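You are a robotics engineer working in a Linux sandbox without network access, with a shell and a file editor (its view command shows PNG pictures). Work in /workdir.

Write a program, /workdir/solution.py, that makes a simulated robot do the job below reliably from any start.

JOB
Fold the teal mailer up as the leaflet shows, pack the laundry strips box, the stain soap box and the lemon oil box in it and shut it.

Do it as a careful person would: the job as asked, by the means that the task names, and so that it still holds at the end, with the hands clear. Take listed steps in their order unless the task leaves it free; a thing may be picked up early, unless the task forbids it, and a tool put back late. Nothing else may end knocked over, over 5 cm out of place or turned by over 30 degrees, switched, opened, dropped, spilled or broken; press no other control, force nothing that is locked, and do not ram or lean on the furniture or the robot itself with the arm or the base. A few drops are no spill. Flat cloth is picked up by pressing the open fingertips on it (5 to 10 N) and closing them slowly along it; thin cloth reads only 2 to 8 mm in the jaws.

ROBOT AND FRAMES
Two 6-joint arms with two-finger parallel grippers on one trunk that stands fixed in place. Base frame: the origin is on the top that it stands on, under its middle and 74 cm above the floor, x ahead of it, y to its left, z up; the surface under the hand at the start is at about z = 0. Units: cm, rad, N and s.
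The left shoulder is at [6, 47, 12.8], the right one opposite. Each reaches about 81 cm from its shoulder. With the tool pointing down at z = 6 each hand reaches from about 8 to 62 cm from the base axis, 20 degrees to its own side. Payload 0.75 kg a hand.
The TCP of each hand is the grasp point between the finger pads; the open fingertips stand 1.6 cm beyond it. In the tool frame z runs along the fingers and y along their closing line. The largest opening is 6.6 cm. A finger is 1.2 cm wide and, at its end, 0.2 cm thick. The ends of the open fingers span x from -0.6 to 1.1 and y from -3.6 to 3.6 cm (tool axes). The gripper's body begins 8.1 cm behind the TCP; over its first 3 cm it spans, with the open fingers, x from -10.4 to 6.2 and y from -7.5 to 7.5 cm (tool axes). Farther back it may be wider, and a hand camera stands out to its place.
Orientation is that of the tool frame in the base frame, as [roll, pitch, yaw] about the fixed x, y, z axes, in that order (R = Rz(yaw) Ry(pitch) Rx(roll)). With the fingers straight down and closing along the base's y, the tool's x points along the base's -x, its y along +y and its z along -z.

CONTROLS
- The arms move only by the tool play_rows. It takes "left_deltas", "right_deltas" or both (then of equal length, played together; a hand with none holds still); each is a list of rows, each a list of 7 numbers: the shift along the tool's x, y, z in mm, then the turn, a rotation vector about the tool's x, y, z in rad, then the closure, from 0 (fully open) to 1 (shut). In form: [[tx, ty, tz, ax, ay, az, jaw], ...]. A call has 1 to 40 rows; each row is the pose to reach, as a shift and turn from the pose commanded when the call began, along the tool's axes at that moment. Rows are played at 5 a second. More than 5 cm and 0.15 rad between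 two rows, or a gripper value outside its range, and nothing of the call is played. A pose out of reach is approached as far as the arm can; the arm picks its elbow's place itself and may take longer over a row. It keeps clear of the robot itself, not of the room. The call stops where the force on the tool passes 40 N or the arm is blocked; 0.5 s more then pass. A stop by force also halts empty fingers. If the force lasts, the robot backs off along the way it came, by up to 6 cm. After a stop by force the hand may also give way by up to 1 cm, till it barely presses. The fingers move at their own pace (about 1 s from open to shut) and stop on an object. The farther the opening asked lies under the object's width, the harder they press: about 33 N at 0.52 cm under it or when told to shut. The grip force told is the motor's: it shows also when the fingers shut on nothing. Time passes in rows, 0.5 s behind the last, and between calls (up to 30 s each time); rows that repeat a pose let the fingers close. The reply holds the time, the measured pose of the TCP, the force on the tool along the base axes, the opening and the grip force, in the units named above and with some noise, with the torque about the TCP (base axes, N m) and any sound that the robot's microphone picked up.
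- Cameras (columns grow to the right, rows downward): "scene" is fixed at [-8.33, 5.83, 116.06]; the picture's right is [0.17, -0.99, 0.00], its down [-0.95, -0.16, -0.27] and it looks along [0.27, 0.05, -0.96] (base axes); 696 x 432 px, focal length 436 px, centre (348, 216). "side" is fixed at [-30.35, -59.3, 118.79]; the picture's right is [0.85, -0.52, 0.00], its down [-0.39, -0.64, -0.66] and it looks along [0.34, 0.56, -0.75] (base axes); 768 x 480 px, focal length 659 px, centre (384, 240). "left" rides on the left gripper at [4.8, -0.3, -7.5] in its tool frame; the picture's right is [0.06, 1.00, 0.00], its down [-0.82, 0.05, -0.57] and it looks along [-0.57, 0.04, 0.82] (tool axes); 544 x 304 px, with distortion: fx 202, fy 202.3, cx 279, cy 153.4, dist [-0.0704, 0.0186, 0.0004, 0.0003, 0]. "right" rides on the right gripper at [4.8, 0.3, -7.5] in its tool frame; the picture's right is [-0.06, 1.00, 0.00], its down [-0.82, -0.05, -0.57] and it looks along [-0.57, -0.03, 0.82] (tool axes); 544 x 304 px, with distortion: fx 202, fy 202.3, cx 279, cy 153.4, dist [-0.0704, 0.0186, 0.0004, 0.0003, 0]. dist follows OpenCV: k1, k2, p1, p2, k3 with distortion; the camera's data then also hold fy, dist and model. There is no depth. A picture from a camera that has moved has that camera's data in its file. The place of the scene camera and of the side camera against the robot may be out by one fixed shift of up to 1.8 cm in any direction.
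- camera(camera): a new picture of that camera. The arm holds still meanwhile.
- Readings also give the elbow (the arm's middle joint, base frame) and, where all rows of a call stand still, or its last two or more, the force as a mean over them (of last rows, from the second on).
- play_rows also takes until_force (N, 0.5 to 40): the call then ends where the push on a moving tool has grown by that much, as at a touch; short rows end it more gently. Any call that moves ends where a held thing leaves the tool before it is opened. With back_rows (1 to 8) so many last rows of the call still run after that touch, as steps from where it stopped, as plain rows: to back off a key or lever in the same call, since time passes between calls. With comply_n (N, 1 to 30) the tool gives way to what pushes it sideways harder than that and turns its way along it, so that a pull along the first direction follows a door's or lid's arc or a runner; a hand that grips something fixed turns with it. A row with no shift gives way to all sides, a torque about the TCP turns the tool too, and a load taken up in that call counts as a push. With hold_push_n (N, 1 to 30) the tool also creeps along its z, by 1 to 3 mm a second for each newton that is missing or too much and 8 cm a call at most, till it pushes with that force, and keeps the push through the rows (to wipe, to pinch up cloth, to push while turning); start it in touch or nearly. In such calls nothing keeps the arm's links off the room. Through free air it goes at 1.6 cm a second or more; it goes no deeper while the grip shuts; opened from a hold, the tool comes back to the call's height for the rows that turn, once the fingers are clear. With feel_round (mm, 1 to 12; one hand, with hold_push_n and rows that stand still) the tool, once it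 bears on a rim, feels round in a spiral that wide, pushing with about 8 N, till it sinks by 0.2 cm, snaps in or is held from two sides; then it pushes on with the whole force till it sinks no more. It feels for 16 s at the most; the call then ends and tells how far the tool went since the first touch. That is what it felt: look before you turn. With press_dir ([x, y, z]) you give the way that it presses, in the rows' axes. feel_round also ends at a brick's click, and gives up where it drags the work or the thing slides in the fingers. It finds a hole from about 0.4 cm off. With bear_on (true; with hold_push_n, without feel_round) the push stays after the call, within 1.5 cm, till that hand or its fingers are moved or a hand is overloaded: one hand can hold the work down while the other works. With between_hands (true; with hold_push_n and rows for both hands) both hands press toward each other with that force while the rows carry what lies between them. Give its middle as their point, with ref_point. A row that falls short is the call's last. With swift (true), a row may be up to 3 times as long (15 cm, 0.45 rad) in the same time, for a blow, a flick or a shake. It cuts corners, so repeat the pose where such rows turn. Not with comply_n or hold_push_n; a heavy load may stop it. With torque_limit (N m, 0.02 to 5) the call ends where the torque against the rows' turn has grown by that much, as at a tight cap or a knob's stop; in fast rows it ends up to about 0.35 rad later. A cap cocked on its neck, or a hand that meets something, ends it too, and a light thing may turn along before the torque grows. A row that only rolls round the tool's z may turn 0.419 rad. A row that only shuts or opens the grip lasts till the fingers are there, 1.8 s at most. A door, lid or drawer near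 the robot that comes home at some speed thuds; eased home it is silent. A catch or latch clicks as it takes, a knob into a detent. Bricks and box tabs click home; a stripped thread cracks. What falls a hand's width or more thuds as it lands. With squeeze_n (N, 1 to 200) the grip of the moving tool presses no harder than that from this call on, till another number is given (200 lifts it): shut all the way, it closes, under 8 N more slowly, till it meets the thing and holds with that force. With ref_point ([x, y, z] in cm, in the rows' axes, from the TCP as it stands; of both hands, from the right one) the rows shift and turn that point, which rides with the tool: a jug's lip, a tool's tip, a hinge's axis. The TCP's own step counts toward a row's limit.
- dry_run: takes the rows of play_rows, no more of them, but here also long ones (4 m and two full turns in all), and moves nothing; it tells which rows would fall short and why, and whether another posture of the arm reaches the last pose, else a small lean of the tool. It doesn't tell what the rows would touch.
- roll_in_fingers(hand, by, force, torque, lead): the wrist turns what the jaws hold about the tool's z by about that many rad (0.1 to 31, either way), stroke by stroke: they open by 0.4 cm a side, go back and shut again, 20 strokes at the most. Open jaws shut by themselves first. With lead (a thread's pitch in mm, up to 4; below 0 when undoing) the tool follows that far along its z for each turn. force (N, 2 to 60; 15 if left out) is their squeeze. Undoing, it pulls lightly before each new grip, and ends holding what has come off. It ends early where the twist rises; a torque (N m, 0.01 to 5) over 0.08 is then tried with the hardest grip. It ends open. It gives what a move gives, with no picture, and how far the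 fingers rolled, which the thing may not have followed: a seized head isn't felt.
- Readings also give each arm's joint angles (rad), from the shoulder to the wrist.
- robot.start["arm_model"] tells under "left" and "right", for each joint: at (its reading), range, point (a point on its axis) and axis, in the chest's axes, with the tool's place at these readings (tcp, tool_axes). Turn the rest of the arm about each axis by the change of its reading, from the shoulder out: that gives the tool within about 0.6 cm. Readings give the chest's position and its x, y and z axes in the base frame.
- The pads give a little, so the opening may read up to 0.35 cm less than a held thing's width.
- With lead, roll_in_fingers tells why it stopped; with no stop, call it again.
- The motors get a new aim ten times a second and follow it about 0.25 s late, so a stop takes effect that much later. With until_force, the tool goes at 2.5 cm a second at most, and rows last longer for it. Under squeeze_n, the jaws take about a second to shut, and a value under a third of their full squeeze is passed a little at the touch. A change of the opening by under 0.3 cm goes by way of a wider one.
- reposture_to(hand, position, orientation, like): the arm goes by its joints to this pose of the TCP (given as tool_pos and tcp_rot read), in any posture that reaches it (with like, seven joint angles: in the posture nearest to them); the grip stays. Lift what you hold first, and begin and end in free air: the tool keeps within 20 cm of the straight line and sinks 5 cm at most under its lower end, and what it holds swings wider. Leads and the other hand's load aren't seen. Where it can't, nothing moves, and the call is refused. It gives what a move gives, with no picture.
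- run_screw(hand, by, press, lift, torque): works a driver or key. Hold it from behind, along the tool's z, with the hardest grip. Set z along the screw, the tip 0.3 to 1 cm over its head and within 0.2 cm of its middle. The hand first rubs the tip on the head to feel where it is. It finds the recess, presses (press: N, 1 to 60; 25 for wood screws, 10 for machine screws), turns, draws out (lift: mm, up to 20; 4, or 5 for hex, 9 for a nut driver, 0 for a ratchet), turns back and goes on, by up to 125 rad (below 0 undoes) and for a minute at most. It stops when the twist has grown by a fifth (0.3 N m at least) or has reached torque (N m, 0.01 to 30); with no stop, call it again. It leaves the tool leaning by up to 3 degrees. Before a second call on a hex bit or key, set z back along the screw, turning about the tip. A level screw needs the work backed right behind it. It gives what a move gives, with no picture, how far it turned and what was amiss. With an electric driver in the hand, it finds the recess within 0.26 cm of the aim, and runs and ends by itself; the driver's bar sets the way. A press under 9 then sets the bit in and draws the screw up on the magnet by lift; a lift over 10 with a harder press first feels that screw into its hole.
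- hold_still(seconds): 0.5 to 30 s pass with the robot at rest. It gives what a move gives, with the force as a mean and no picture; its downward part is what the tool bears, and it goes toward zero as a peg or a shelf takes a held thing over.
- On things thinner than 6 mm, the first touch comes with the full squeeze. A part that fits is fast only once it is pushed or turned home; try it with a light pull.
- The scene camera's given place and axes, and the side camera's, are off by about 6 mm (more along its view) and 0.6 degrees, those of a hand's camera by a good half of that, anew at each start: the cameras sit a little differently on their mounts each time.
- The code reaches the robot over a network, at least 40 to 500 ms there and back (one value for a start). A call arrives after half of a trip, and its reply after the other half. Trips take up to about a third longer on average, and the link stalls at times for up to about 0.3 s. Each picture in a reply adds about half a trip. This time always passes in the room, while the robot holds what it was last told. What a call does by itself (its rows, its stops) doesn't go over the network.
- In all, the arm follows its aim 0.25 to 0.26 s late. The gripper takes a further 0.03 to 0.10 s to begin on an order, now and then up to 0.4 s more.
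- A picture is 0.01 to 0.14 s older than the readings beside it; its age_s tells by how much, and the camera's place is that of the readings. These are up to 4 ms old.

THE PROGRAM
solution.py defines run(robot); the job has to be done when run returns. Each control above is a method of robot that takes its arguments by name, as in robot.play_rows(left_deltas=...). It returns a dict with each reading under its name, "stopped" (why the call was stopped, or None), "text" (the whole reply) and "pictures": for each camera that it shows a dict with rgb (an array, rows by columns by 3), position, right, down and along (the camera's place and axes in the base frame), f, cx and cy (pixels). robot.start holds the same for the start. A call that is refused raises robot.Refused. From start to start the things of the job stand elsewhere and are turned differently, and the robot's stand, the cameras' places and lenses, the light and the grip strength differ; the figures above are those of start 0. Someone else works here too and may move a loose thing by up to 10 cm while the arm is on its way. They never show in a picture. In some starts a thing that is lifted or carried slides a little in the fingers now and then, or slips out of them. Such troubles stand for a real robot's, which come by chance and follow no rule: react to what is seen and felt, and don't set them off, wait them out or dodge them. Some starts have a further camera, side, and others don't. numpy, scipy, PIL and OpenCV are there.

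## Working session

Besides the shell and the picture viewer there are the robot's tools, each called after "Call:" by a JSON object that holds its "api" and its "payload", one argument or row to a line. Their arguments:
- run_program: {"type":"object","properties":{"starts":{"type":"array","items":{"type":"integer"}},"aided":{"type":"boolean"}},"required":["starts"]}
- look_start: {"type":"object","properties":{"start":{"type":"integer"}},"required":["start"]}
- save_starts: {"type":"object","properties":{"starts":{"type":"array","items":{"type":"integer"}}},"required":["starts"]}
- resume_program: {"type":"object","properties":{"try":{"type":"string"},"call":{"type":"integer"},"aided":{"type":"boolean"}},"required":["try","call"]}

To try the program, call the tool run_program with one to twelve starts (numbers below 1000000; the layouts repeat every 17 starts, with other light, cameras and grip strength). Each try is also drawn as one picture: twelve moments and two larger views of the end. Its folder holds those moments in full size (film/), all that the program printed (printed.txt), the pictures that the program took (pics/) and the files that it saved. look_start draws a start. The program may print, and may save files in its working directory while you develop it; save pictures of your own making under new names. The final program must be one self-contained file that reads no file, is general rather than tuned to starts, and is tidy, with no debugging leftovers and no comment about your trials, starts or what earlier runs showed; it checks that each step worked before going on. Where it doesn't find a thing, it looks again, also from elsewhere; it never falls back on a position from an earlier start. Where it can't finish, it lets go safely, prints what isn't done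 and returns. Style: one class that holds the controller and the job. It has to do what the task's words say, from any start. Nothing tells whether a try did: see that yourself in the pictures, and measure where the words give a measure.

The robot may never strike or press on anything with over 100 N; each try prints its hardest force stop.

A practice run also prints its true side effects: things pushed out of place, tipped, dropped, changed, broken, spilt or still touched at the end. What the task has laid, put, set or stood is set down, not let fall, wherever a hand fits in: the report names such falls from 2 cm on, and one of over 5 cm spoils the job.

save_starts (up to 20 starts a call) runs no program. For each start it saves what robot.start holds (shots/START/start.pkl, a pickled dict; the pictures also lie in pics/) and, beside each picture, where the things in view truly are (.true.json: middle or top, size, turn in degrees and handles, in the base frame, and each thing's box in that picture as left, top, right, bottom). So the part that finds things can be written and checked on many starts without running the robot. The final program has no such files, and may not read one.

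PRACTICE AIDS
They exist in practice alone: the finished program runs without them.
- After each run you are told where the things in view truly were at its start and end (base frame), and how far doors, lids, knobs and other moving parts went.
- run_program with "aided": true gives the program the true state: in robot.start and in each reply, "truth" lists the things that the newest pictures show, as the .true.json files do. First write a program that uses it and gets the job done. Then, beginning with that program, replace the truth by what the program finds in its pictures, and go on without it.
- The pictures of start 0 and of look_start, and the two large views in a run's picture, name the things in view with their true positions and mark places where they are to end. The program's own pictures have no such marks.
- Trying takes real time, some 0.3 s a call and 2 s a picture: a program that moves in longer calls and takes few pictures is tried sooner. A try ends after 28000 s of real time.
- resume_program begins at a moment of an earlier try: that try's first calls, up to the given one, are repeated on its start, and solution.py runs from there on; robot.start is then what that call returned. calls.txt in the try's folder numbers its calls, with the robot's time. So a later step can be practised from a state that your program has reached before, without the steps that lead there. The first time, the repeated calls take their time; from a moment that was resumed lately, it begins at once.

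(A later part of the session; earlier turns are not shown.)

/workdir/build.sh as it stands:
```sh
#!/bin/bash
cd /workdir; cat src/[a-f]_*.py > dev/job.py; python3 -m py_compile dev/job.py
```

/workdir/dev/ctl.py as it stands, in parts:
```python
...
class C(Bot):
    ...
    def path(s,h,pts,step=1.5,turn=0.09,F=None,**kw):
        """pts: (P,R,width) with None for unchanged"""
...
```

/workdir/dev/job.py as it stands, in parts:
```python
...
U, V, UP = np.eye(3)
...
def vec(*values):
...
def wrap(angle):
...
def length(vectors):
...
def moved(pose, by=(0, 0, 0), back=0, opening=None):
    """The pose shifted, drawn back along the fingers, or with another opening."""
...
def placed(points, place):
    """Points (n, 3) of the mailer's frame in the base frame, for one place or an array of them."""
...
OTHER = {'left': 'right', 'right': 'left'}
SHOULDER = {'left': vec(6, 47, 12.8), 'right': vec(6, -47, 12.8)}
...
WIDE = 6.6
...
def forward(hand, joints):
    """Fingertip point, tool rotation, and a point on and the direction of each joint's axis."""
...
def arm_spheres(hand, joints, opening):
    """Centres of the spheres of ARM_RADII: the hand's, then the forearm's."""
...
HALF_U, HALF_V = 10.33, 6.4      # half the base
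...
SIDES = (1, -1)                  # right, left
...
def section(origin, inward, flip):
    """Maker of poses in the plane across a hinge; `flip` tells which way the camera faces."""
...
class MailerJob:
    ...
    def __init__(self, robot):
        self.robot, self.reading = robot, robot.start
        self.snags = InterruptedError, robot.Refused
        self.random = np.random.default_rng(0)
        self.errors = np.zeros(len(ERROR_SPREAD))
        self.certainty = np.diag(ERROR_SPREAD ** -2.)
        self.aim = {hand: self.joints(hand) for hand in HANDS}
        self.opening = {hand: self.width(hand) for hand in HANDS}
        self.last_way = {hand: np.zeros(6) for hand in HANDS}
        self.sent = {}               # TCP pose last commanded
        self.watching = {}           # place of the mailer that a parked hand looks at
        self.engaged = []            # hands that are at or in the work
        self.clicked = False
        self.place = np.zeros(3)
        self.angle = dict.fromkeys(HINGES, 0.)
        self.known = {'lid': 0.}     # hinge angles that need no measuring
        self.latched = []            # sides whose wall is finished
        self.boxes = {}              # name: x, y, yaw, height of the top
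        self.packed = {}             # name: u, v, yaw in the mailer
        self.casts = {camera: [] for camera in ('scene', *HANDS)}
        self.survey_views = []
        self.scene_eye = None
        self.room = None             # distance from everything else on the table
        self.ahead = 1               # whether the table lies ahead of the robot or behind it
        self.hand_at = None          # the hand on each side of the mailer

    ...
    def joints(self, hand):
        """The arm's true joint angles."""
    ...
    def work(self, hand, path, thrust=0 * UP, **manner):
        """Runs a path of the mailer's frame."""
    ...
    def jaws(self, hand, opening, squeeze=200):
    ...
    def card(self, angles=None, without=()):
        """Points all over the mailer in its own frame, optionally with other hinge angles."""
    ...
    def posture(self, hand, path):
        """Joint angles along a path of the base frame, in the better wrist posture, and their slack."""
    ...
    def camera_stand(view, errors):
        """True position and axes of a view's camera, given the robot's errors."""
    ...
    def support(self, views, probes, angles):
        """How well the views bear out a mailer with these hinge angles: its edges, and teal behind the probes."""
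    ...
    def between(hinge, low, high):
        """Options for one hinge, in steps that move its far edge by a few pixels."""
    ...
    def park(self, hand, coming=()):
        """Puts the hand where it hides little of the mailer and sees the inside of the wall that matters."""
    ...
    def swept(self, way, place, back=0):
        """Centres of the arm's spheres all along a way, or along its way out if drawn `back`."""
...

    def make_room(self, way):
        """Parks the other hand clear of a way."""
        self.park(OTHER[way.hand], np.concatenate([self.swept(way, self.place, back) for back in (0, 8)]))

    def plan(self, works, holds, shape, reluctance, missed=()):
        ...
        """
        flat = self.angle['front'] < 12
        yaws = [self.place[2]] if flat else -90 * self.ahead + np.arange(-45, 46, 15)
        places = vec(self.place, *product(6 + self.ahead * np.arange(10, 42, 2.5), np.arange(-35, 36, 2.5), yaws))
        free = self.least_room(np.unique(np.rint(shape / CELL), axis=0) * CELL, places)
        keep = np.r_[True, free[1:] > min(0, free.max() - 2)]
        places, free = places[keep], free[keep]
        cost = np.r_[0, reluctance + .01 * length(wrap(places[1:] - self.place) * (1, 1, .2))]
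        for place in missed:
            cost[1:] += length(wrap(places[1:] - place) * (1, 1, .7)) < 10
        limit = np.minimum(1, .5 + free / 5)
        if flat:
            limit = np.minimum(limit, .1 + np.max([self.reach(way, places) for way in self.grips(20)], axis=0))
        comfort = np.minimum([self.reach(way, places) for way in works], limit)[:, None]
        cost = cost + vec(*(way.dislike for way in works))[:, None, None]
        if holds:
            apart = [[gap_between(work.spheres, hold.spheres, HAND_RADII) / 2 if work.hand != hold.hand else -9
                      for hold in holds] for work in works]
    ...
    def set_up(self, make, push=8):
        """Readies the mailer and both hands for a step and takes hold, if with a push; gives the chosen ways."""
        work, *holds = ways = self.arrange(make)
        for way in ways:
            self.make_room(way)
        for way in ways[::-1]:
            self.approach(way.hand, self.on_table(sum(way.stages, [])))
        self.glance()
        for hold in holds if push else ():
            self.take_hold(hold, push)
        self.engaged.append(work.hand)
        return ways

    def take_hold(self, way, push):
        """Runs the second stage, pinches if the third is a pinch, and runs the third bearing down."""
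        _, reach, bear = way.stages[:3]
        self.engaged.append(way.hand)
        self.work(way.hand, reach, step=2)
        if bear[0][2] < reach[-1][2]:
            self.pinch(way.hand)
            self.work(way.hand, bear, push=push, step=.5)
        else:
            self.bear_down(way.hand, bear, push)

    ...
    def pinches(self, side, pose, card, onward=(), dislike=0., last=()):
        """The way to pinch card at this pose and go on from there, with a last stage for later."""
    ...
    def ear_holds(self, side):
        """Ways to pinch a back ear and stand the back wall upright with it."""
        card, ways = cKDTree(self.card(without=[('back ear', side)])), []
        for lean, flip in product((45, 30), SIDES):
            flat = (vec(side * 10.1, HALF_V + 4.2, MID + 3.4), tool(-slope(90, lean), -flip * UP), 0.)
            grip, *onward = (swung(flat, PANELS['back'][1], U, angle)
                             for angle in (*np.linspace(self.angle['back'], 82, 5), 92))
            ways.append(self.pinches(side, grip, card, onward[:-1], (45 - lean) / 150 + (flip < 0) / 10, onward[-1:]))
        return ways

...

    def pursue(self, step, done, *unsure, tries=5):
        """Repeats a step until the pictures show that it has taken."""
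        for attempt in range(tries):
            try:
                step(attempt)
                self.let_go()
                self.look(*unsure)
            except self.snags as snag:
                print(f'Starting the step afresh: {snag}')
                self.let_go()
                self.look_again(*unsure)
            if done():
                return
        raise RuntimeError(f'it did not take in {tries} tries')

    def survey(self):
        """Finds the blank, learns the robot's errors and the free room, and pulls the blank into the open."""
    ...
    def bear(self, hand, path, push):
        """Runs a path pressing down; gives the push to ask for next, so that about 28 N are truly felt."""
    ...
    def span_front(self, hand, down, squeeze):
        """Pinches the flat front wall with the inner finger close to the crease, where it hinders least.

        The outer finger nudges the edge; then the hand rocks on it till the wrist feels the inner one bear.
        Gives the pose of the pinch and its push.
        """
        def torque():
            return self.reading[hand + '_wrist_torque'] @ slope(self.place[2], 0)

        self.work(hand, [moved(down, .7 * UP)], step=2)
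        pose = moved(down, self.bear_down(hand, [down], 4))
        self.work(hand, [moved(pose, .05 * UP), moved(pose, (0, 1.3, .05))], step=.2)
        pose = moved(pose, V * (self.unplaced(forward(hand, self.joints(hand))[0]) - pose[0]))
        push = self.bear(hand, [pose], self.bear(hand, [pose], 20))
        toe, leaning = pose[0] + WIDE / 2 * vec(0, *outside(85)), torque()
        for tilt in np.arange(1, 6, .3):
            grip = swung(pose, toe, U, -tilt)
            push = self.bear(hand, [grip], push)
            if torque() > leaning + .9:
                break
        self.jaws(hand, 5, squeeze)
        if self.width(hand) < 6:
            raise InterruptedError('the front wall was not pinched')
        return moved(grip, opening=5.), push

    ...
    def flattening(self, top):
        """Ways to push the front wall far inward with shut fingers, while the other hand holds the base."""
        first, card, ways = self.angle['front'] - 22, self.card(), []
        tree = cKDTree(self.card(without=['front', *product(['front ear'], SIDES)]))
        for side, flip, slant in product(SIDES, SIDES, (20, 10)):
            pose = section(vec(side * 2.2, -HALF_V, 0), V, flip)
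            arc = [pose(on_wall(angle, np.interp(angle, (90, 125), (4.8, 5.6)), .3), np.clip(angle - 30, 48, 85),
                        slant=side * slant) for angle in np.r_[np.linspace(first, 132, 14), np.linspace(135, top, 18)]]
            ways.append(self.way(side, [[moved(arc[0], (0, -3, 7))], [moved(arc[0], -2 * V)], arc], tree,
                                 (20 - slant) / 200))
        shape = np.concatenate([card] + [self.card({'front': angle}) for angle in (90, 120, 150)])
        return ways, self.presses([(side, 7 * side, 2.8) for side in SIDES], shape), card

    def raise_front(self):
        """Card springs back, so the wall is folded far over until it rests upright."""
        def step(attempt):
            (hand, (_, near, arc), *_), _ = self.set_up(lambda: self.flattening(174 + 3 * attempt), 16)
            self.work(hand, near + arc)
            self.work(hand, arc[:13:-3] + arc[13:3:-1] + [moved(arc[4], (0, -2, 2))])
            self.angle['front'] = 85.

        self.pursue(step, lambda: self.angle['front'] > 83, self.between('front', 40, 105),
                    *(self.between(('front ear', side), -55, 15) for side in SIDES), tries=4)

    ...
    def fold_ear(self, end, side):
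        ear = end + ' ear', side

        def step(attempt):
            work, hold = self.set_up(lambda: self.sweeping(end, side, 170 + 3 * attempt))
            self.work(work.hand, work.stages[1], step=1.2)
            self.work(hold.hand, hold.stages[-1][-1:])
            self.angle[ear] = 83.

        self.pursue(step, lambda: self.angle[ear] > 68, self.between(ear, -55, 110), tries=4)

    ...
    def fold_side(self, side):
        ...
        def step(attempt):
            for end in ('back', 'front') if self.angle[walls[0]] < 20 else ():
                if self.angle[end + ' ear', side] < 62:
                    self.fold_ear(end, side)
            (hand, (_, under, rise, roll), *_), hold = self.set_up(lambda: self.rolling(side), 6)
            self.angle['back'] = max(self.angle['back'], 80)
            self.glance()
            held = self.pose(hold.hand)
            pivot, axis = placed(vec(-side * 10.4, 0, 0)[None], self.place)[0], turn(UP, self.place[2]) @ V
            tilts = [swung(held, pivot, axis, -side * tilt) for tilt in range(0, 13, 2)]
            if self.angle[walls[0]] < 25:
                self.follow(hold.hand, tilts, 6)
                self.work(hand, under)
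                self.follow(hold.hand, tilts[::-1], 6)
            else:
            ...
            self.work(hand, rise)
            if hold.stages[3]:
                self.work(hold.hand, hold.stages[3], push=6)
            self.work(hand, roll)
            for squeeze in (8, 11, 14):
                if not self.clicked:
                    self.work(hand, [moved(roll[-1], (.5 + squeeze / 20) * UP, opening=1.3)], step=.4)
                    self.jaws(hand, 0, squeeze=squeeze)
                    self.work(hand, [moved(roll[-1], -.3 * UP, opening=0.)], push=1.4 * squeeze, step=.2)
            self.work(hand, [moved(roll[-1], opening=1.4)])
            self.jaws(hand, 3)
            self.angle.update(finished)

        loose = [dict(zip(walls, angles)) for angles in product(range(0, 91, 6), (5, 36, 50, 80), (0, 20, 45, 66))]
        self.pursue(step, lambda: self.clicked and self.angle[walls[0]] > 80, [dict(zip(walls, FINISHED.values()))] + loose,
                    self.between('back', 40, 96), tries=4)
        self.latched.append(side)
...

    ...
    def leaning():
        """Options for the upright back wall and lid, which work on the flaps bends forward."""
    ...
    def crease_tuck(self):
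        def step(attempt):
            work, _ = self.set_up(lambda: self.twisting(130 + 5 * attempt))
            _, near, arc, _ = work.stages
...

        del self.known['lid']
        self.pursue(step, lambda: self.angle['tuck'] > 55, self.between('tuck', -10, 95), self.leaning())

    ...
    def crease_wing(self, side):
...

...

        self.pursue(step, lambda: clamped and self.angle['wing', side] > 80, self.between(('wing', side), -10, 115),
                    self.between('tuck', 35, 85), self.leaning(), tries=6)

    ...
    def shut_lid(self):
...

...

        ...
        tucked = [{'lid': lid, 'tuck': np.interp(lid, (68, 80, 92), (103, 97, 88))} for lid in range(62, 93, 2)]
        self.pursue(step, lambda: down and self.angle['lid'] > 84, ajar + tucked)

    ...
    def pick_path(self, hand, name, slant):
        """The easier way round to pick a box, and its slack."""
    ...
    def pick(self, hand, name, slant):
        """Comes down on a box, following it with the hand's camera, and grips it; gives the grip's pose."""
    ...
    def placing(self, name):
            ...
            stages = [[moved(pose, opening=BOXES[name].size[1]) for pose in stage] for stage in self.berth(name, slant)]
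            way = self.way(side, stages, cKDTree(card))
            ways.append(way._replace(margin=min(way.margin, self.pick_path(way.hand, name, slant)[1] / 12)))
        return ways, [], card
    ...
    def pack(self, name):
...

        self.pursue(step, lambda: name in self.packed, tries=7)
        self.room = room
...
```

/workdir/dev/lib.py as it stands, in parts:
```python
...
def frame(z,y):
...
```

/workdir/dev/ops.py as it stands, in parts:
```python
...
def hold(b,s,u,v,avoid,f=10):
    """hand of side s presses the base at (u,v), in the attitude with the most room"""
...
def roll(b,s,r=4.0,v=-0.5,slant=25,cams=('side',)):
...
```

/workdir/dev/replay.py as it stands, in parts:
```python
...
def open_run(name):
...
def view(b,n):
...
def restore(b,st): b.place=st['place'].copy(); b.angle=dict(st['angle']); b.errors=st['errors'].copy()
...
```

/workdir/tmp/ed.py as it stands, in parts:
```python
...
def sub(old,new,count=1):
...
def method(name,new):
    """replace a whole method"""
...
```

```bash
cd /workdir; cat dev/replay.py; sed -n '/def support/,/def track/p' src/c_eyes.py; sed -n '/def fit(/,/def support/p' src/c_eyes.py | head -90; cat tmp/ed.py
```

```text
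import sys; sys.path.insert(0,'/workdir/dev')
from debug import *
import glob
class Rob:
    class Refused(Exception): pass
def open_run(name):
    d=glob.glob(f'/workdir/runs/{name}*')[0]; R=pickle.load(open(d+'/records.pkl','rb')); recs,pics=R[:2]
    files=[f for f in sorted(glob.glob(d+'/pics/*.png'),key=lambda f:int(os.path.basename(f).split('_')[0])) if not os.path.basename(f).startswith('000')]
    files=files[len(files)-len(pics):]
    for p,f in zip(pics,files): assert f.endswith(p['camera']+'.png'),(f,p['camera']); p['file']=f
    r=Rob(); r.start=pickle.load(open('/workdir/shots/0/start.pkl','rb')); b=Debug(r,'/dev/null'); b.out=sys.stdout
    b.P={p['n']:p for p in pics}; b.recs=recs; b.dir=d; b.calls=R[2] if len(R)>2 else None
    cps=sorted(glob.glob(d+'/cp*.pkl'))
    if cps: b.load(cps[-1])
    return b
def view(b,n):
    p=b.P[n]; pic=dict(p['picture'],rgb=cv2.imread(p['file'])[...,::-1].copy())
    b.robot.camera=lambda camera: dict(pictures={camera:pic})
    b.joints=lambda h: p['read']+b.offsets(h)
    v=MailerJob.shoot(b,p['camera']); v['read']=p['read']; v['n']=n; v['stand']=b.camera_stand(v,b.errors); return v
def restore(b,st): b.place=st['place'].copy(); b.angle=dict(st['angle']); b.errors=st['errors'].copy()
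def draw(b,v,scale=1):
    im=v['picture']['rgb'][...,::-1].copy(); im=cv2.resize(im,None,fx=scale,fy=scale,interpolation=cv2.INTER_CUBIC)
    _,_,line,px,_=b.expected_edges(v,panel_frames(b.angle))
    for q,l in zip(px,line): cv2.circle(im,tuple(np.int32(np.clip((q+.5)*scale,-9,9999))),1,(0,255,255) if l else (0,0,255),-1)
    return im
    def support(self, views, probes, angles):
        """How well the views bear out a mailer with these hinge angles: its edges, and teal behind the probes."""
        frames, total = panel_frames({**self.angle, **angles}), 0
        for view in views:
            covered = np.isfinite(card_distance(frames, self.unplaced(view['stand'][0]), self.unplaced(probes)))
            total += .15 * self.sample(view['evidence'], self.pixels(view, probes[covered]), 0).sum()
            _, _, line, pixel, normal = self.expected_edges(view, frames)
            profile = pixel + vec(-2.5, -1, 0, 1, 2.5)[:, None, None] * normal
            teal, clear = self.sample(view['teal'], profile), self.sample(view['open'], profile)
            dip = 2 * (np.minimum(teal[0], teal[4]) - teal[1:4].min(0))
            drop = (teal[0] - teal[4]) * clear[4]
            on_card = teal[0] > .22
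            hidden = np.where(on_card, (teal[4] < .22) & (clear[4] < .5), clear[0] < .5)
            total += np.where(on_card, np.clip(np.where(line, dip, drop), 0, .35) - .08, -.3)[~hidden].sum()
        return total

    def match_edges(self, view, frames, reach):
        """The expected edges that are found within `reach` cm, with where they truly are."""
        flat, panels, line, pixel, normal = self.expected_edges(view, frames)
        scale = view['picture']['f'] / length(placed(folded(frames, flat, panels), self.place) - view['stand'][0])
        limit = np.clip(reach * scale, 2, 30)[:, None]
        offsets = np.arange(-3, 2 * limit.max(initial=2) + 3.6, .5) - np.ceil(limit.max(initial=2))
        profile = pixel[:, None] + offsets[:, None] * normal[:, None]
        teal, cyan, clear = (np.lib.stride_tricks.sliding_window_view(self.sample(view[layer], profile), 13, 1)
                             for layer in ('teal', 'cyan', 'open'))
        middle = offsets[6:-6]
        drop = (teal[..., 5] - teal[..., 7]) * (teal[..., 12] < .12) * (clear[..., 12] > .9)
        dip = (np.minimum(teal[..., 0], teal[..., 12]) - teal[..., 6]) * (teal[..., 12] > .28)
        strength = np.where(line[:, None], dip - .03, drop) * (teal[..., 0] > .28) * (abs(middle) <= limit)
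        rows, best = np.arange(len(flat)), np.argmax(strength * (1 - .4 * abs(middle) / limit), 1)
        teal, cyan = teal[rows, best], cyan[rows, best]
        share = np.clip((cyan - cyan[:, 12:]) / np.maximum(cyan[:, :1] - cyan[:, 12:], 1), 0, 1)
        depth = np.maximum(np.minimum(teal[:, :1], teal[:, 12:]) - teal, 1e-6)
        fine = np.where(line, depth @ np.linspace(-3, 3, 13) / depth.sum(1), .5 * share[:, 1:12].sum(1) - 2.75)
        found = strength[rows, best] > .04
        matches = (flat, panels, pixel + (middle[best] + fine)[:, None] * normal,
                   normal / np.hypot(.6, .1 * scale)[:, None])
        return [part[found] for part in matches]

    def fit(self, views, reaches=(1.2, .7, .5), learn=False, loose=True):
        """Fits the model's edges to the views: its place and hinges, or its place and the robot's errors."""
        self.angle.update(self.known)
        state = prior = np.r_[self.place, self.errors if learn else list(self.angle.values())]
        firmness = np.diag(np.r_[.05, .05, .005, np.full(len(state) - 3, 5. ** -2 if loose else 1e4)])
        if learn:
            firmness[3:, 3:] = self.certainty
        for hinge in () if learn else self.known:
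            firmness[(3 + HINGES.index(hinge),) * 2] = 1e4

        def misfit(values):
            frames = panel_frames(self.angle if learn else dict(zip(HINGES, values[3:])))
            return np.concatenate([
                dot(self.pixels(view, placed(folded(frames, flat, panels), values[:3]),
                                self.camera_stand(view, values[3:]) if learn else None) - pixel, normal)
                for view, (flat, panels, pixel, normal) in zip(views, matches)])

        for reach in reaches:
            matches = [self.match_edges(view, panel_frames(self.angle), reach) for view in views]
            start, base = state, misfit(state)
            slopes = np.column_stack([(misfit(state + nudge) - base) / .01 for nudge in .01 * np.eye(len(state))])
            slopes[abs(slopes).max(1) > 500] = 0
            for _ in range(8):
                residual = base + slopes @ (state - start)
                weighted = slopes.T / 6 / (1 + (residual / max(1, 1.5 * reach)) ** 2)
                information = weighted @ slopes + firmness
                state = state - np.linalg.solve(information, weighted @ residual + firmness @ (state - prior))
            self.place = state[:3]
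            if learn:
                self.errors = state[3:]
                for view in views:
                    view['stand'] = self.camera_stand(view, self.errors)
            else:
                self.angle = dict(zip(HINGES, state[3:]))
        if learn:
            self.certainty = np.linalg.inv(np.linalg.inv(information)[3:, 3:])
        return len(residual), np.median(abs(residual)) if len(residual) else np.inf

    def track(self, views, unsure=()):
    def fit(self, views, reaches=(1.2, .7, .5), learn=False, loose=True):
        """Fits the model's edges to the views: its place and hinges, or its place and the robot's errors."""
        self.angle.update(self.known)
        state = prior = np.r_[self.place, self.errors if learn else list(self.angle.values())]
        firmness = np.diag(np.r_[.05, .05, .005, np.full(len(state) - 3, 5. ** -2 if loose else 1e4)])
        if learn:
            firmness[3:, 3:] = self.certainty
        for hinge in () if learn else self.known:
            firmness[(3 + HINGES.index(hinge),) * 2] = 1e4

        def misfit(values):
            frames = panel_frames(self.angle if learn else dict(zip(HINGES, values[3:])))
            return np.concatenate([
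                dot(self.pixels(view, placed(folded(frames, flat, panels), values[:3]),
                                self.camera_stand(view, values[3:]) if learn else None) - pixel, normal)
                for view, (flat, panels, pixel, normal) in zip(views, matches)])

        for reach in reaches:
            matches = [self.match_edges(view, panel_frames(self.angle), reach) for view in views]
            start, base = state, misfit(state)
            slopes = np.column_stack([(misfit(state + nudge) - base) / .01 for nudge in .01 * np.eye(len(state))])
            slopes[abs(slopes).max(1) > 500] = 0
            for _ in range(8):
                residual = base + slopes @ (state - start)
                weighted = slopes.T / 6 / (1 + (residual / max(1, 1.5 * reach)) ** 2)
                information = weighted @ slopes + firmness
                state = state - np.linalg.solve(information, weighted @ residual + firmness @ (state - prior))
            self.place = state[:3]
            if learn:
                self.errors = state[3:]
                for view in views:
                    view['stand'] = self.camera_stand(view, self.errors)
            else:
                self.angle = dict(zip(HINGES, state[3:]))
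        if learn:
            self.certainty = np.linalg.inv(np.linalg.inv(information)[3:, 3:])
        return len(residual), np.median(abs(residual)) if len(residual) else np.inf

    def track(self, views, unsure=()):
        """Updates the model. `unsure` holds lists of options for the hinges that may have moved."""
        names, place, angle = {name for options in unsure for name in options[0]}, self.place, self.angle
        starts = []
        for span, span_yaw in ((4, 12), (16, 66)):
            self.place = place
            if (self.locate(views, span, span_yaw, names) > .6
                    and all(length((self.place - start) * (1, 1, .25)) > 2.5 for start in starts)):
                starts.append(self.place)
        if not starts:
            self.place = place
            raise InterruptedError('the mailer is not to be seen')
        cards = [self.card()] + [self.card(angles) for options in unsure for angles in options[::5]]
        probes = self.random.choice(np.concatenate(placed(np.concatenate(cards), np.array(starts))), 1000)
        probes += self.random.normal(0, 2.5, probes.shape)
        results = []
        for self.place in starts:
            self.angle = dict(angle)
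            for _ in range(2 if unsure else 0):
                for options in unsure:
                    self.angle.update(max(options, key=partial(self.support, views, probes)))
                self.fit(views, (1.2, .7))
            self.fit(views)
            results.append((self.support(views, probes, {}), self.place, self.angle))
        _, self.place, self.angle = max(results, key=lambda result: result[0])

    @staticmethod
    def between(hinge, low, high):
        """Options for one hinge, in steps that move its far edge by a few pixels."""
        return [{hinge: angle} for angle in np.arange(low, high, 1.5 if hinge in ('back', 'lid') else 3.5)]

    def viewpoints(self, hand, target, distances=(34, 41), elevations=(40, 50, 62), rolls=(0, -45, 45), coming=()):
        """Reachable, safe postures from which the hand's camera sees the target, and their settings."""
        settings = vec(*product(range(0, 360, 15), elevations, distances, rolls))
        toward = np.array([slope(azimuth, elevation) for azimuth, elevation, _, _ in settings])
        rotations = np.array([tool(-out, -UP) @ turn(UP, roll) @ tool(SIGHT, U).T
                              for out, roll in zip(toward, settings[:, 3])])
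        tips = target + toward * settings[:, 2:3] - rotations @ CAMERA_AT
        joints, slack = inverse(hand, tips[:, None], rotations[:, None])
        joints, slack = joints[0, :, 0], slack[0, :, 0]
        gaps = self.clearance(hand, WIDE, coming)(joints)
        worth = np.minimum(slack / 10, gaps / 4)
        good = worth >= min(1, worth.max() - .2)
        return joints[good], settings[good]

    def park(self, hand, coming=()):
        """Puts the hand where it hides little of the mailer and sees the inside of the wall that matters."""
        if (hand in self.watching and length((self.watching[hand] - self.place) * (1, 1, .2)) < 5
                and self.clearance(hand, WIDE, coming)(self.aim[hand]) > 2):
            return
        card = placed(self.card(), self.place)
        target = (card.mean(0) + self.place * (1, 1, 0)) / 2
import glob
def sub(old,new,count=1):
    hits=[p for p in sorted(glob.glob('/workdir/src/*.py')) if old in open(p).read()]
    assert len(hits)==1 and (count!=1 or open(hits[0]).read().count(old)==1),(len(hits),old[:80])
    s=open(hits[0]).read(); open(hits[0],'w').write(s.replace(old,new))
def method(name,new):
    """replace a whole method"""
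    import re
    for p in sorted(glob.glob('/workdir/src/*.py')):
        s=open(p).read(); m=re.search(r'(    @staticmethod\n)?    def '+name+r'\(.*?(?=\n    def |\n    @static|\n    # ---|\n\ndef |\Z)',s,re.S)
        if m: open(p,'w').write(s[:m.start()]+(new.strip('\n')+'\n' if new else '')+s[m.end()+(0 if new else 1):]); return
    raise KeyError(name)
```

```bash
cd /workdir/tmp && cp ../dev/job.py job_088.py && cat > p.py <<'E'
from ed import *
# other place after repeated failures
sub("""        self.latched = []            # sides whose wall is finished
""","""        self.latched = []            # sides whose wall is finished
        self.failed_at = []          # places of the mailer at which the present step did not take
""")
sub('''    def pursue(self, step, done, *unsure, tries=5):
        """Repeats a step until the pictures show that it has taken."""
        for attempt in range(tries):
''','''    def pursue(self, step, done, *unsure, tries=6, roam=True):
        """Repeats a step until the pictures show that it has taken, elsewhere too if it may `roam`."""
        self.failed_at = []
        for attempt in range(tries):
''')
sub("""            if done():
                return
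        raise""","""            if done():
                self.failed_at = []
                return
            self.failed_at += [self.place] * roam
        raise""")
sub("""        for place in missed:
            cost[1:]""","""        for place in self.failed_at:
            cost += .27 * (length(wrap(places - place) * (1, 1, .5)) < 10)
        for place in missed:
            cost[1:]""")
sub("self.between(('front ear', side), -55, 15) for side in SIDES), tries=4)","self.between(('front ear', side), -55, 15) for side in SIDES))")
sub("self.between(ear, -55, 110), tries=4)","self.between(ear, -55, 110))")
sub("self.between('back', 40, 96), tries=4)","self.between('back', 40, 96))")
sub("self.leaning(), tries=6)","self.leaning())")
sub("174 + 3 * attempt","174 + 3 * (attempt % 2)")
sub("170 + 3 * attempt","170 + 3 * min(attempt, 3)")
sub("130 + 5 * attempt","130 + 5 * min(attempt, 4)")
sub("self.pursue(step, lambda: name in self.packed, tries=7)","self.pursue(step, lambda: name in self.packed, tries=8)")
# front wall
sub("""        for side, flip, slant in product(SIDES, SIDES, (20, 10)):
            pose = section(vec(side * 2.2, -HALF_V, 0), V, flip)""","""        for side, slant in product(SIDES, (20, 10)):
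            pose = section(vec(side * 2.2, -HALF_V, 0), V, -side)""")
# side wall
sub('''        """Ways to pinch a back ear and stand the back wall upright with it."""''',
'''        """Ways to pinch a back ear, to stand the back wall upright with it, and to ease it off again."""''')
sub("""                             for angle in (*np.linspace(self.angle['back'], 82, 5), 92))
            ways.append(self.pinches(side, grip, card, onward[:-1], (45 - lean) / 150 + (flip < 0) / 10, onward[-1:]))""",
"""                             for angle in (*np.linspace(self.angle['back'], 82, 5), 90.5, 87, 83.5))
            ways.append(self.pinches(side, grip, card, onward[:-3], (45 - lean) / 150 + (flip < 0) / 10, onward[-3:]))""")
sub("""            if hold.stages[3]:
                self.work(hold.hand, hold.stages[3], push=6)
            self.work(hand, roll)
            for squeeze in (8, 11, 14):
                if not self.clicked:
                    self.work(hand, [moved(roll[-1], (.5 + squeeze / 20) * UP, opening=1.3)], step=.4)
                    self.jaws(hand, 0, squeeze=squeeze)
                    self.work(hand, [moved(roll[-1], -.3 * UP, opening=0.)], push=1.4 * squeeze, step=.2)
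""","""            if hold.stages[3]:
                self.work(hold.hand, hold.stages[3][:1], push=6)
            self.work(hand, roll)
            for squeeze, easing in ((8, 0), (11, 0), (14, 0), (11, 1), (14, 2)):
                if self.clicked:
                    break
                if easing and hold.stages[3]:        # the back wall may be jamming the inner wall's edge
                    self.work(hold.hand, [hold.stages[3][easing]], push=6)
                self.work(hand, [moved(roll[-1], (.5 + squeeze / 20) * UP, opening=1.3)], step=.4)
                self.jaws(hand, 0, squeeze=squeeze)
                self.work(hand, [moved(roll[-1], -.3 * UP, opening=0.)], push=1.4 * squeeze, step=.2)
""")
# bear down
method('bear_down','''
    def bear_down(self, hand, touch, push):
        """Sets the fingertips down, then presses; tells how far above that pose they met the card."""
        self.work(hand, [moved(touch, .2 * UP)], step=.3)
        if self.reading[hand + '_force'][2] < 15:
            self.work(hand, [moved(touch, -.15 * UP)], step=.2)
            self.work(hand, [touch], push=push / 2)
        rise = UP * np.clip(forward(hand, self.joints(hand))[0][2] - touch[0][2], -.6, .6)
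        self.work(hand, [moved(touch, rise)], push=push)
        return rise
''')
sub("self.bear_down(way.hand, bear, push)","self.bear_down(way.hand, bear[-1], push)")
sub("self.bear_down(hand, [down], 4)","self.bear_down(hand, down, 4)")
# packing
method('make_room','''
    def make_room(self, way, *paths):
        """Parks the other hand clear of a way, and of further paths in the base frame."""
        coming = [self.swept(way, self.place, back) for back in (0, 8)]
        coming += [arm_spheres(way.hand, self.posture(way.hand, path)[0], WIDE) for path in paths]
        self.park(OTHER[way.hand], np.concatenate(coming))
''')
sub("""            way = self.way(side, stages, cKDTree(card))
            ways.append(way._replace(""","""            own, other = (length((self.boxes[name][:3] - SHOULDER[self.hand_at[at]])[:2]) for at in (side, -side))
            way = self.way(side, stages, cKDTree(card), np.clip((own - other) / 30, 0, .7))
            ways.append(way._replace(""")
sub("""            self.make_room(way)
            grip = self.pick(""","""            self.make_room(way, self.pick_path(hand, name, slant)[0])
            grip = self.pick(""")
sub("self.angle['lid'] > 84, ajar + tucked)","self.angle['lid'] > 84, ajar + tucked, roam=False)")
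E
python p.py && cd .. && ./build.sh && grep -n "bear_down" src/*.py && cat > tmp/lv.py <<'E'
import sys; sys.path.insert(0,'/workdir/dev')
from replay import *
for run in sys.argv[1:]:
    b=open_run(run); b.out=open('/dev/null','w')
    for rec in list(b.recs):
        u=rec.get('unsure')
        if not u or set(u[0][0])!={'lid','tuck'}: continue
        vs=[view(b,n) for n in rec['ns']]; T={k[12:]:v.get('now') for k,v in rec['truth'].items() if 'teal' in k}
        restore(b,rec['before']); b.place=rec['after']['place'].copy()
        for v in vs: v['stand']=b.camera_stand(v,b.errors)
        opts=[{'back':B,'lid':l,'tuck':np.interp(l,(68,80,92),(103,97,88))} for B,l in [(91,62),(91,68),(91,74),(91,78),(91,82),(91,86),(91,91),(87.5,66),(87.5,74),(87.5,82),(87.5,88),(87.5,94.5)]]
        cards=[b.card(o) for o in opts]; probes=b.random.choice(placed(np.concatenate(cards),b.place),1000); probes+=b.random.normal(0,2.5,probes.shape)
        S=np.array([[b.support([v],probes,o) for o in opts] for v in vs])
        print(run,rec['ns'][0],'true',T.get('back wall'),T.get('lid'),'est',round(rec['after']['angle']['back']),round(rec['after']['angle']['lid']),'\n',np.round(S-S.max(1,keepdims=True)).astype(int),np.round(S.sum(0)-S.sum(0).max()).astype(int))
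E
OMP_NUM_THREADS=1 python tmp/lv.py 088_start47 088_start42 088_start36 088_start44 088_start46
```

```text
src/d_plan.py:116:            self.bear_down(way.hand, bear[-1], push)
src/d_plan.py:118:    def bear_down(self, hand, touch, push):
src/e_fold.py:67:        pose = moved(down, self.bear_down(hand, down, 4))
088_start47 719 true 87.4 94.7 est 90 83 
 [[ -1  -1  -5  -5  -6  -6  -6  -1   0   0  -4  -1]
 [-11  -8  -6  -3   0  -1  -2 -12  -8  -3   0   0]
 [-16 -14 -12  -9  -5   0   0 -18 -14 -10  -2   0]] [-28 -22 -22 -16 -10  -6  -7 -29 -21 -11  -5   0]
088_start47 734 true 87.4 94.7 est 90 83 
 [[ -1  -1  -4  -4  -5  -5  -5  -1   0   0  -4  -4]
 [-11  -8  -6  -3  -1  -1  -2 -12  -8  -3  -1   0]
 [-18 -15 -13 -10  -5  -1  -1 -17 -15 -10  -2   0]] [-26 -20 -19 -14  -7  -4  -4 -27 -19  -9  -3   0]
088_start47 749 true 87.4 94.7 est 90 83 
 [[ -1  -1  -5  -5  -6  -6  -6  -1   0   0  -4  -3]
 [-13 -10  -6  -3  -1  -1  -2 -14  -9  -3   0   0]
 [-14 -12 -10  -8  -5  -1   0 -15 -12  -8  -2   0]] [-26 -20 -18 -13  -8  -5  -5 -26 -18  -7  -3   0]
088_start47 764 true 87.4 94.7 est 90 83 
 [[ -1  -2  -1  -6  -7  -7  -7  -1   0   0  -4  -3]
 [-13 -11  -8  -4  -1  -2  -2 -13 -10  -3  -1   0]
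 [-16 -14 -11  -8  -5  -1   0 -16 -14  -9  -1   0]] [-28 -23 -18 -16 -10  -6  -7 -28 -21  -9  -3   0]
088_start47 779 true 87.4 94.7 est 90 92 
 [[ -2  -1  -1  -5  -6  -6  -6  -1   0   0  -4  -4]
 [-12 -10  -7  -3   0  -1  -2 -12  -8  -3   0   0]
 [-17 -15 -12  -9  -5  -1  -1 -17 -15  -9  -2   0]] [-27 -22 -16 -14  -7  -4  -4 -26 -19  -9  -2   0]
088_start42 715 true 91.1 74.9 est 93 92 
 [[ -1  -2  -1   0   0   0   0  -3  -4  -2  -2  -2]
 [ -5  -4   0  -1  -2  -3  -3 -15 -12  -9 -12 -10]
 [-13 -10  -3   0  -2  -3  -4 -26 -23 -13 -16 -17]] [-17 -15  -3   0  -3  -4  -7 -43 -38 -23 -29 -28]
088_start42 730 true 91.1 91.0 est 93 92 
 [[ -2  -3  -3  -3  -2  -2  -2  -3  -1  -1   0   0]
 [ -8  -8  -6  -3   0  -1  -2 -16 -15  -9  -7  -8]
 [-16 -15 -12  -9  -6  -1   0 -29 -27 -22 -14 -13]] [-23 -23 -18 -11  -4   0   0 -45 -40 -28 -18 -18]
088_start36 710 true 88.1 93.8 est 90 86 
 [[ -1   0   0   0   0   0   0   0   0   0   0   0]
 [ -3  -2  -1  -1  -1  -1  -2  -4  -1  -1  -2   0]
 [-17 -15 -13 -10  -5  -1   0 -17 -15 -10  -1   0]] [-21 -17 -13 -10  -6  -2  -1 -21 -16 -10  -3   0]
088_start44 736 true 91.1 91.0 est 92 87 
 [[ -3   0   0  -1   0  -6   0  -6  -2  -1  -3  -1]
 [-17 -13 -11  -9  -5   0  -1 -17 -24 -18 -11 -10]
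 [ -9  -2  -3  -1   0   0   0  -9 -13 -15 -15 -10]] [-26 -14 -12  -9  -4  -4   0 -31 -38 -33 -27 -19]
088_start46 745 true 87.9 94.2 est 91 92 
 [[-16 -13 -11  -9  -5  -3  -1 -16 -12  -8  -3   0]
 [-13 -11  -7  -3   0  -1  -2 -13 -10  -3  -1  -2]
 [-16 -14 -11 -10  -6  -1   0 -16 -14  -8  -2   0]] [-44 -36 -28 -20  -9  -3  -1 -44 -34 -18  -4   0]
```

```bash
cd /workdir; python tmp/lc.py 088_start42 right 703 728 | cut -c1-170; for s in 36 43 46; do echo; n=$(grep -A8 "== 16" runs/088_start$s/log.txt | grep glance | tail -1 | cut -d' ' -f1); python tmp/lc.py 088_start$s right $(( $(tail -1 runs/088_start$s/log.txt | cut -d' ' -f1) -12 )) 999 | cut -c1-170|head -5; done;  for s in 40 41 44; do echo; python tmp/lc.py 088_start$s left $(( $(tail -1 runs/088_start$s/log.txt | cut -d' ' -f1) -12 )) 999 | cut -c1-170|head -5; done
```

```text
704 dt11.6 [-0.4 -2.3 10.9] err [-0.4  1.4  4.1] F [2. 1. 4.] w6.61 g1.2 B 91.1 L 54.9 T 115.5 wR 92.7 wL 91.1 F 87.0 [32.2, -7.1, 0.2] -120.0 0
705 dt3.0 [-0.5 -3.3  8.6] err [-0.5  0.4  1.8] F [ 7.  0. 21.] w6.62 g1.0 B 91.1 L 76.1 T 116.8 wR 92.7 wL 91.1 F 87.0 [32.2, -6.8, 0.2] -121.0 0
706 dt1.4 [-0.5 -3.3  8.5] err [-0.5  0.9  1.7] F [ 5.  1. 28.] w6.62 g1.2 B 91.1 L 77.5 T 117.8 wR 92.7 wL 91.1 F 87.0 [32.2, -6.8, 0.2] -121.0 0
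707 dt1.7 [-0.5 -3.3  8.4] err [-0.5  0.9  1.6] F [ 1. -0. 31.] w6.63 g0.8 B 91.1 L 78.3 T 118.3 wR 92.7 wL 91.1 F 87.0 [32.2, -6.8, 0.2] -121.0 0
708 dt1.6 [-0.5 -3.3  8.3] err [-0.5  0.9  1.5] F [-0. -1. 36.] w6.63 g1.7 B 91.1 L 78.7 T 118.8 wR 92.7 wL 91.1 F 87.0 [32.2, -6.8, 0.2] -120.0 0
710 dt2.4 [-0.1 -4.2  9. ] err [-0.1  0.   0.2] F [ 0.  1. -2.] w6.64 g0.5 B 91.1 L 74.9 T 99.9 wR 92.7 wL 91.1 F 87.0 [31.9, -6.9, 0.2] -120.0 0
712 dt1.8 [ 2.6 -4.8 17. ] err [-0.1 -0.   0.1] F [-0.  0. -3.] w6.56 g0.1 B 91.1 L 74.9 T 99.9 wR 92.7 wL 91.1 F 87.0 [31.9, -6.9, 0.2] -120.0 0
722 dt5.9 [-0.2 -3.9  7.3] err [-0.2 -0.2  0.5] F [ 2. -1.  8.] w6.56 g0.0 B 91.1 L 91.1 T 88.5 wR 92.7 wL 91.1 F 87.0 [32.0, -6.8, 0.2] -121.0 0
723 dt1.4 [-0.2 -3.9  7.2] err [-0.2  0.3  0.4] F [ 4.  0. 19.] w6.6 g0.7 B None L 91.1 T 88.5 wR 92.7 wL 91.1 F 87.0 [32.0, -6.8, 0.2] -121.0 0
725 dt2.1 [-0.  -4.2  8.8] err [-0.  -0.1  0.1] F [-1. -0. -3.] w6.63 g0.0 B None L 91.0 T 88.6 wR 92.7 wL 91.1 F 86.9 [32.0, -6.8, 0.2] -121.0 0
727 dt1.7 [ 2.6 -4.9 16.8] err [-0.1  0.   0. ] F [-1.  0. -2.] w6.63 g0.0 B 91.1 L 91.0 T 88.6 wR 92.7 wL 91.1 F 86.9 [32.0, -6.8, 0.2] -121.0 0

701 dt10.0 [-0.2 -2.2 10.6] err [-0.2  1.5  3.8] F [-5.  1.  4.] w6.46 g3.3 B 87.5 L 65.4 T 105.7 wR 92.0 wL 93.3 F 86.2 [33.5, 0.1, 0.2] -120.0 0
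702 dt2.9 [-0.2 -3.5  7.3] err [-0.2  0.3  0.5] F [1. 0. 6.] w6.4 g2.0 B 88.1 L 94.0 T 85.3 wR 91.9 wL 93.3 F 86.2 [33.2, 0.2, 0.2] -121.0 0
703 dt1.2 [-0.2 -3.5  7.2] err [-0.2  0.7  0.4] F [ 3.  0. 18.] w6.42 g2.8 B 88.1 L 94.0 T 85.3 wR 91.9 wL 93.3 F 86.2 [33.2, 0.2, 0.2] -121.0 0
705 dt2.1 [-0.  -4.2  8.7] err [-0.   0.  -0.1] F [-1.  0. -4.] w6.34 g0.1 B 88.1 L 93.8 T 85.4 wR 91.9 wL 93.3 F 86.1 [33.1, 0.3, 0.2] -121.0 0
707 dt1.7 [ 2.6 -4.8 16.7] err [-0.1  0.  -0. ] F [-0.  0. -2.] w6.34 g0.0 B 88.1 L 93.8 T 85.4 wR 91.9 wL None F 86.1 [33.1, 0.3, 0.2] -121.0 0

786 dt10.7 [-0.3 -3.3  9.6] err [-0.3  0.5  2.8] F [ 3. -1.  3.] w6.39 g0.6 B 91.1 L 69.8 T 102.1 wR 92.0 wL 91.5 F 87.6 [32.2, -7.7, 0.2] -106.0 0
787 dt2.8 [-0.2 -3.6  7.2] err [-0.2  0.1  0.5] F [-2. -0.  2.] w6.37 g0.6 B 91.1 L 91.0 T 88.6 wR 92.0 wL 91.5 F 87.6 [32.2, -7.7, 0.2] -106.0 0
788 dt1.3 [-0.1 -3.7  7.1] err [-0.1  0.5  0.4] F [-6.  4. 11.] w6.44 g1.1 B 91.1 L 91.1 T 88.6 wR 92.0 wL 91.5 F 87.6 [32.2, -7.7, 0.2] -106.0 0
790 dt2.1 [-0.1 -4.2  8.9] err [-0.1 -0.   0.1] F [-1.  0. -3.] w6.39 g0.0 B 91.1 L 91.0 T 88.6 wR 92.0 wL 91.5 F 87.6 [32.1, -7.9, 0.2] -106.0 0
792 dt1.7 [ 2.3 -4.7 17.1] err [-0.2  0.1  0.2] F [-1.  0. -2.] w6.39 g0.0 B 91.1 L 91.0 T 88.6 wR 92.0 wL None F 87.6 [32.1, -7.9, 0.2] -106.0 0

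736 dt10.6 [-0.4 -2.4 10.6] err [-0.4  1.4  3.8] F [2. 2. 2.] w6.45 g3.2 B 87.8 L 67.0 T 103.6 wR 92.4 wL 92.4 F 87.0 [32.8, -4.2, 0.2] -120.0 0
737 dt2.9 [-0.3 -3.4  7.4] err [-0.3  0.3  0.6] F [ 3.  1. 11.] w6.38 g1.7 B 87.9 L 94.2 T 85.1 wR 92.4 wL 92.4 F 87.0 [32.6, -4.2, 0.2] -120.0 0
738 dt1.3 [-0.2 -3.4  7.3] err [-0.2  0.8  0.6] F [ 2.  1. 20.] w6.42 g1.6 B 87.9 L 94.2 T 85.1 wR 92.4 wL 92.4 F 87.0 [32.6, -4.2, 0.2] -120.0 0
740 dt2.1 [-0.1 -4.2  8.7] err [-0.1 -0.1 -0.1] F [-1.  0. -3.] w6.35 g0.1 B 87.9 L 94.2 T 85.1 wR 92.4 wL 92.4 F 87.0 [32.6, -4.2, 0.2] -120.0 0
742 dt1.7 [ 2.6 -5.1 16.8] err [-0.1 -0.2  0. ] F [-1.  0. -2.] w6.35 g0.0 B 87.9 L 94.2 T 85.1 wR 92.4 wL None F 87.0 [32.6, -4.2, 0.2] -120.0 0

906 dt11.0 [ 0.2 -3.3  9.8] err [0.2 0.5 3. ] F [ 6. -1.  4.] w6.4 g0.6 B 91.1 L 68.5 T 100.9 wR 92.2 wL 92.3 F 85.8 [40.7, -2.7, 0.2] -46.0 0
907 dt2.9 [ 0.2 -3.8  7.3] err [ 0.2 -0.   0.5] F [-7.  2.  2.] w6.39 g0.8 B 91.1 L 89.0 T 90.3 wR 92.2 wL 92.3 F 85.8 [40.7, -2.7, 0.2] -46.0 0
908 dt1.3 [ 0.2 -3.8  7. ] err [0.2 0.4 0.2] F [-3.  1. 16.] w6.38 g0.0 B 91.1 L 91.1 T 88.5 wR 92.2 wL 92.3 F 85.7 [40.7, -2.7, 0.2] -46.0 0
910 dt2.4 [-0.1 -4.3  8.8] err [-0.1 -0.1  0. ] F [ 1. -0. -2.] w6.36 g0.1 B None L 91.0 T 88.5 wR 92.2 wL 92.3 F 85.7 [40.6, -2.7, 0.2] -46.0 0
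912 dt1.8 [-2.6 -5.  16.8] err [ 0.2 -0.   0. ] F [ 1. -0. -1.] w6.36 g0.1 B 91.1 L 91.0 T 88.5 wR None wL 92.3 F 85.7 [40.6, -2.7, 0.2] -46.0 0

742 dt11.2 [ 0.2 -3.4  9.5] err [0.2 0.3 2.7] F [ 6. -1.  4.] w6.33 g0.4 B 91.1 L 72.5 T 103.3 wR 92.2 wL 92.8 F 90.9 [28.2, -8.0, 0.2] -61.0 0
743 dt3.0 [ 0.2 -3.8  7.4] err [ 0.2 -0.1  0.6] F [-5.  1.  3.] w6.6 g0.0 B 91.1 L 91.1 T 88.6 wR 92.2 wL 92.8 F 89.3 [28.2, -8.1, 0.2] -61.0 0
744 dt1.4 [ 0.2 -3.9  7.3] err [0.2 0.3 0.5] F [-4.  2. 16.] w6.6 g0.0 B 91.1 L 91.1 T 88.6 wR 92.2 wL 92.8 F 89.3 [28.2, -8.1, 0.2] -61.0 0
746 dt2.2 [ 0.1 -4.2  8.9] err [0.1 0.  0.1] F [ 0. -1. -2.] w6.6 g0.1 B 91.1 L 91.1 T 88.6 wR 92.1 wL 92.8 F 89.2 [28.2, -8.1, 0.2] -61.0 0
748 dt1.7 [-2.6 -4.7 17.1] err [0.1 0.1 0.2] F [ 1. -0. -2.] w6.6 g0.2 B 91.1 L 91.1 T 88.6 wR None wL 92.8 F 89.2 [28.2, -8.1, 0.2] -61.0 0

727 dt10.1 [ 0.3 -2.7 10.4] err [0.3 1.1 3.7] F [ 5. -1.  6.] w6.31 g0.6 B 91.1 L 62.1 T 100.0 wR 92.0 wL 92.2 F 84.5 [41.3, -2.5, 0.2] -46.0 0
728 dt2.8 [ 0.3 -3.6  7.4] err [0.3 0.2 0.6] F [-6.  3.  2.] w6.33 g0.1 B 91.1 L 86.6 T 92.1 wR 92.0 wL 92.2 F 84.5 [41.3, -2.5, 0.2] -46.0 0
729 dt1.2 [ 0.1 -3.7  6.7] err [ 0.1  0.5 -0.1] F [-2.  1. 14.] w6.34 g0.7 B 91.1 L 91.1 T 88.5 wR 92.0 wL 92.2 F 84.5 [41.3, -2.5, 0.2] -46.0 0
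731 dt2.0 [ 0.  -4.3  8.8] err [ 0.  -0.1  0.1] F [ 1. -1. -2.] w6.34 g0.0 B None L 91.0 T 88.5 wR 92.0 wL 92.2 F 84.5 [41.3, -2.5, 0.2] -46.0 0
733 dt1.6 [-2.7 -4.9 17. ] err [0.1 0.  0.1] F [ 2. -1. -2.] w6.34 g0.1 B 91.1 L 91.0 T 88.5 wR None wL 92.2 F 84.5 [41.3, -2.5, 0.2] -46.0 0
```

```bash
cd /workdir; python tmp/lc.py 088_start41 right 655 680 | cut -c1-170;  awk '$1>=653 && $1<=716' runs/088_start41/log.txt | cut -c1-170; grep -h "hold . \[ *-\?9.95" runs/088_start*/log.txt | awk '{for(i=1;i<=NF;i++) if($i=="w") print $(i+1)}' | sort -n | tr '\n' ' '
```

```text
656 dt1.6 [ 9.9 -5.1  9.7] err [-0.   0.  -0.1] F [-1.  1.  2.] w3.49 g0.1 B 87.6 L 2.3 T 66.5 wR 92.5 wL None F 90.3 [33.2, -7.5, 0.2] -87.0 0
658 dt2.0 [10.  -5.1  9.7] err [ 0.   0.  -0.2] F [-0. -0.  2.] w3.49 g0.0 B None L 4.0 T None wR 92.5 wL -1.0 F 90.3 [33.8, -7.6, 0.2] -85.0 0
662 dt3.9 [9.3 0.5 5. ] err [-0.6 -0.   0.8] F [ 4. -6. 12.] w3.47 g0.1 B 84.7 L 4.0 T None wR 92.5 wL -1.0 F 91.1 [34.5, -7.1, 0.2] -84.0 0
663 dt1.6 [9.2 0.8 5. ] err [-0.8  0.3  0.8] F [ 2. -3. 10.] w0.99 g29.9 B 84.7 L 3.9 T None wR 92.4 wL -1.0 F 91.1 [33.9, -6.9, 0.2] -79.0 0
664 dt1.0 [9.2 0.8 5. ] err [-0.7  0.3  0.8] F [ 0. -2. 20.] w0.97 g29.9 B 84.7 L 3.9 T None wR 92.4 wL -1.0 F 91.1 [33.9, -6.9, 0.2] -79.0 0
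665 dt7.6 [9.3 0.8 5. ] err [-0.6  0.3  0.8] F [ 6. -7. 23.] w0.96 g30.5 B None L 10.4 T None wR 92.4 wL 21.3 F 91.0 [34.0, -7.0, 0.2] -80.0 0
666 dt2.2 [9.7 1.  5. ] err [-0.3  0.5  0.8] F [ 3. -5. 23.] w0.95 g29.9 B None L 10.4 T None wR 92.4 wL 33.2 F 90.9 [34.7, -7.2, 0.3] -83.0 1
667 dt2.0 [9.5 0.9 5. ] err [-0.5  0.4  0.8] F [ 7. -4. 21.] w0.91 g30.0 B None L 10.8 T None wR 92.4 wL 24.5 F 90.9 [34.4, -7.2, 0.2] -81.0 0
669 dt1.8 [9.5 0.9 5. ] err [-0.5  0.4  0.8] F [ 4. -3. 21.] w0.93 g30.5 B 91.1 L 4.5 T None wR 92.4 wL 14.6 F 90.9 [34.4, -7.2, 0.2] -81.0 0
671 dt1.0 [9.4 1.  5.1] err [-0.1  0.1  0.1] F [ 1. -0. -3.] w0.85 g29.7 B 91.1 L 4.2 T None wR 92.4 wL 14.6 F 90.9 [35.1, -7.0, 0.2] -84.0 1
672 dt1.7 [9.3 1.1 5.2] err [-0.2  0.1  0.2] F [ 0. -0. -2.] w3.86 g0.0 B 91.1 L 4.2 T None wR 92.4 wL 15.0 F 90.9 [35.0, -7.0, 0.2] -84.0 0
673 dt1.8 [ 9.6 -4.9 10.8] err [ 0.  -0.1 -0.3] F [-3.  1. -2.] w3.86 g0.2 B None L 4.2 T None wR 92.4 wL 15.0 F 90.9 [35.0, -7.0, 0.2] -84.0 0
676 dt1.6 [11.5 -7.5 22.6] err [-0.1 -0.   0.1] F [-0.  0. -2.] w6.59 g0.0 B None L 4.3 T 63.5 wR 92.2 wL 14.4 F None [29.9, -9.1, 0.2] -54.0 0
653 look 33.5,-7.2,-87 off -0.3,-0.3,-0 
653    slid [  35.68  -10.02 -104.77] -> [ 33.53  -7.24 -86.99] for [ 33.5  -7.5 -90. ]
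653   plan stay c1.0 left#0/1 m1.1 r1.1 right#1/6 m1.1 r1.1
661  glance 34.0,-7.3,-84 off -0.2,-0.3,-1 
664    hold r [9.95 0.5  4.2 ] [ 0.    0.71 -0.71] w 0.97 F [-2. -0. 20.]
679 look 30.6,-8.8,-53 off -0.7,-0.3,-1 B=92/91 wL=13/14
679   plan stay c0.6 left#0/1 m1.2 r0.7 right#3/6 m0.6 r0.6
695  glance 30.1,-9.2,-54 off -0.2,0.1,-0 
698    hold r [ 9.95 -1.3   4.2 ] [ 0.    0.42 -0.91] w 0.84 F [ 0. -0. 13.]
715 look 30.9,-9.0,-54 off -0.8,-0.2,-0 wL=93/93
715 == 16 shut the lid  cpu 108
715   plan [ 28.5  -7.5 -60. ] c1.0 left#6/8 m2.8 r1.7
0.81 0.81 0.82 0.82 0.82 0.82 0.83 0.83 0.83 0.83 0.83 0.83 0.83 0.83 0.83 0.83 0.83 0.83 0.83 0.83 0.83 0.83 0.83 0.83 0.83 0.83 0.83 0.84 0.84 0.84 0.84 0.84 0.84 0.84 0.84 0.84 0.84 0.84 0.84 0.84 0.84 0.84 0.84 0.84 0.84 0.84 0.84 0.84 0.84 0.85 0.85 0.85 0.85 0.85 0.85 0.85 0.85 0.85 0.85 0.85 0.85 0.85 0.86 0.86 0.86 0.86 0.86 0.86 0.86 0.86 0.86 0.86 0.87 0.87 0.87 0.92 0.97 
```

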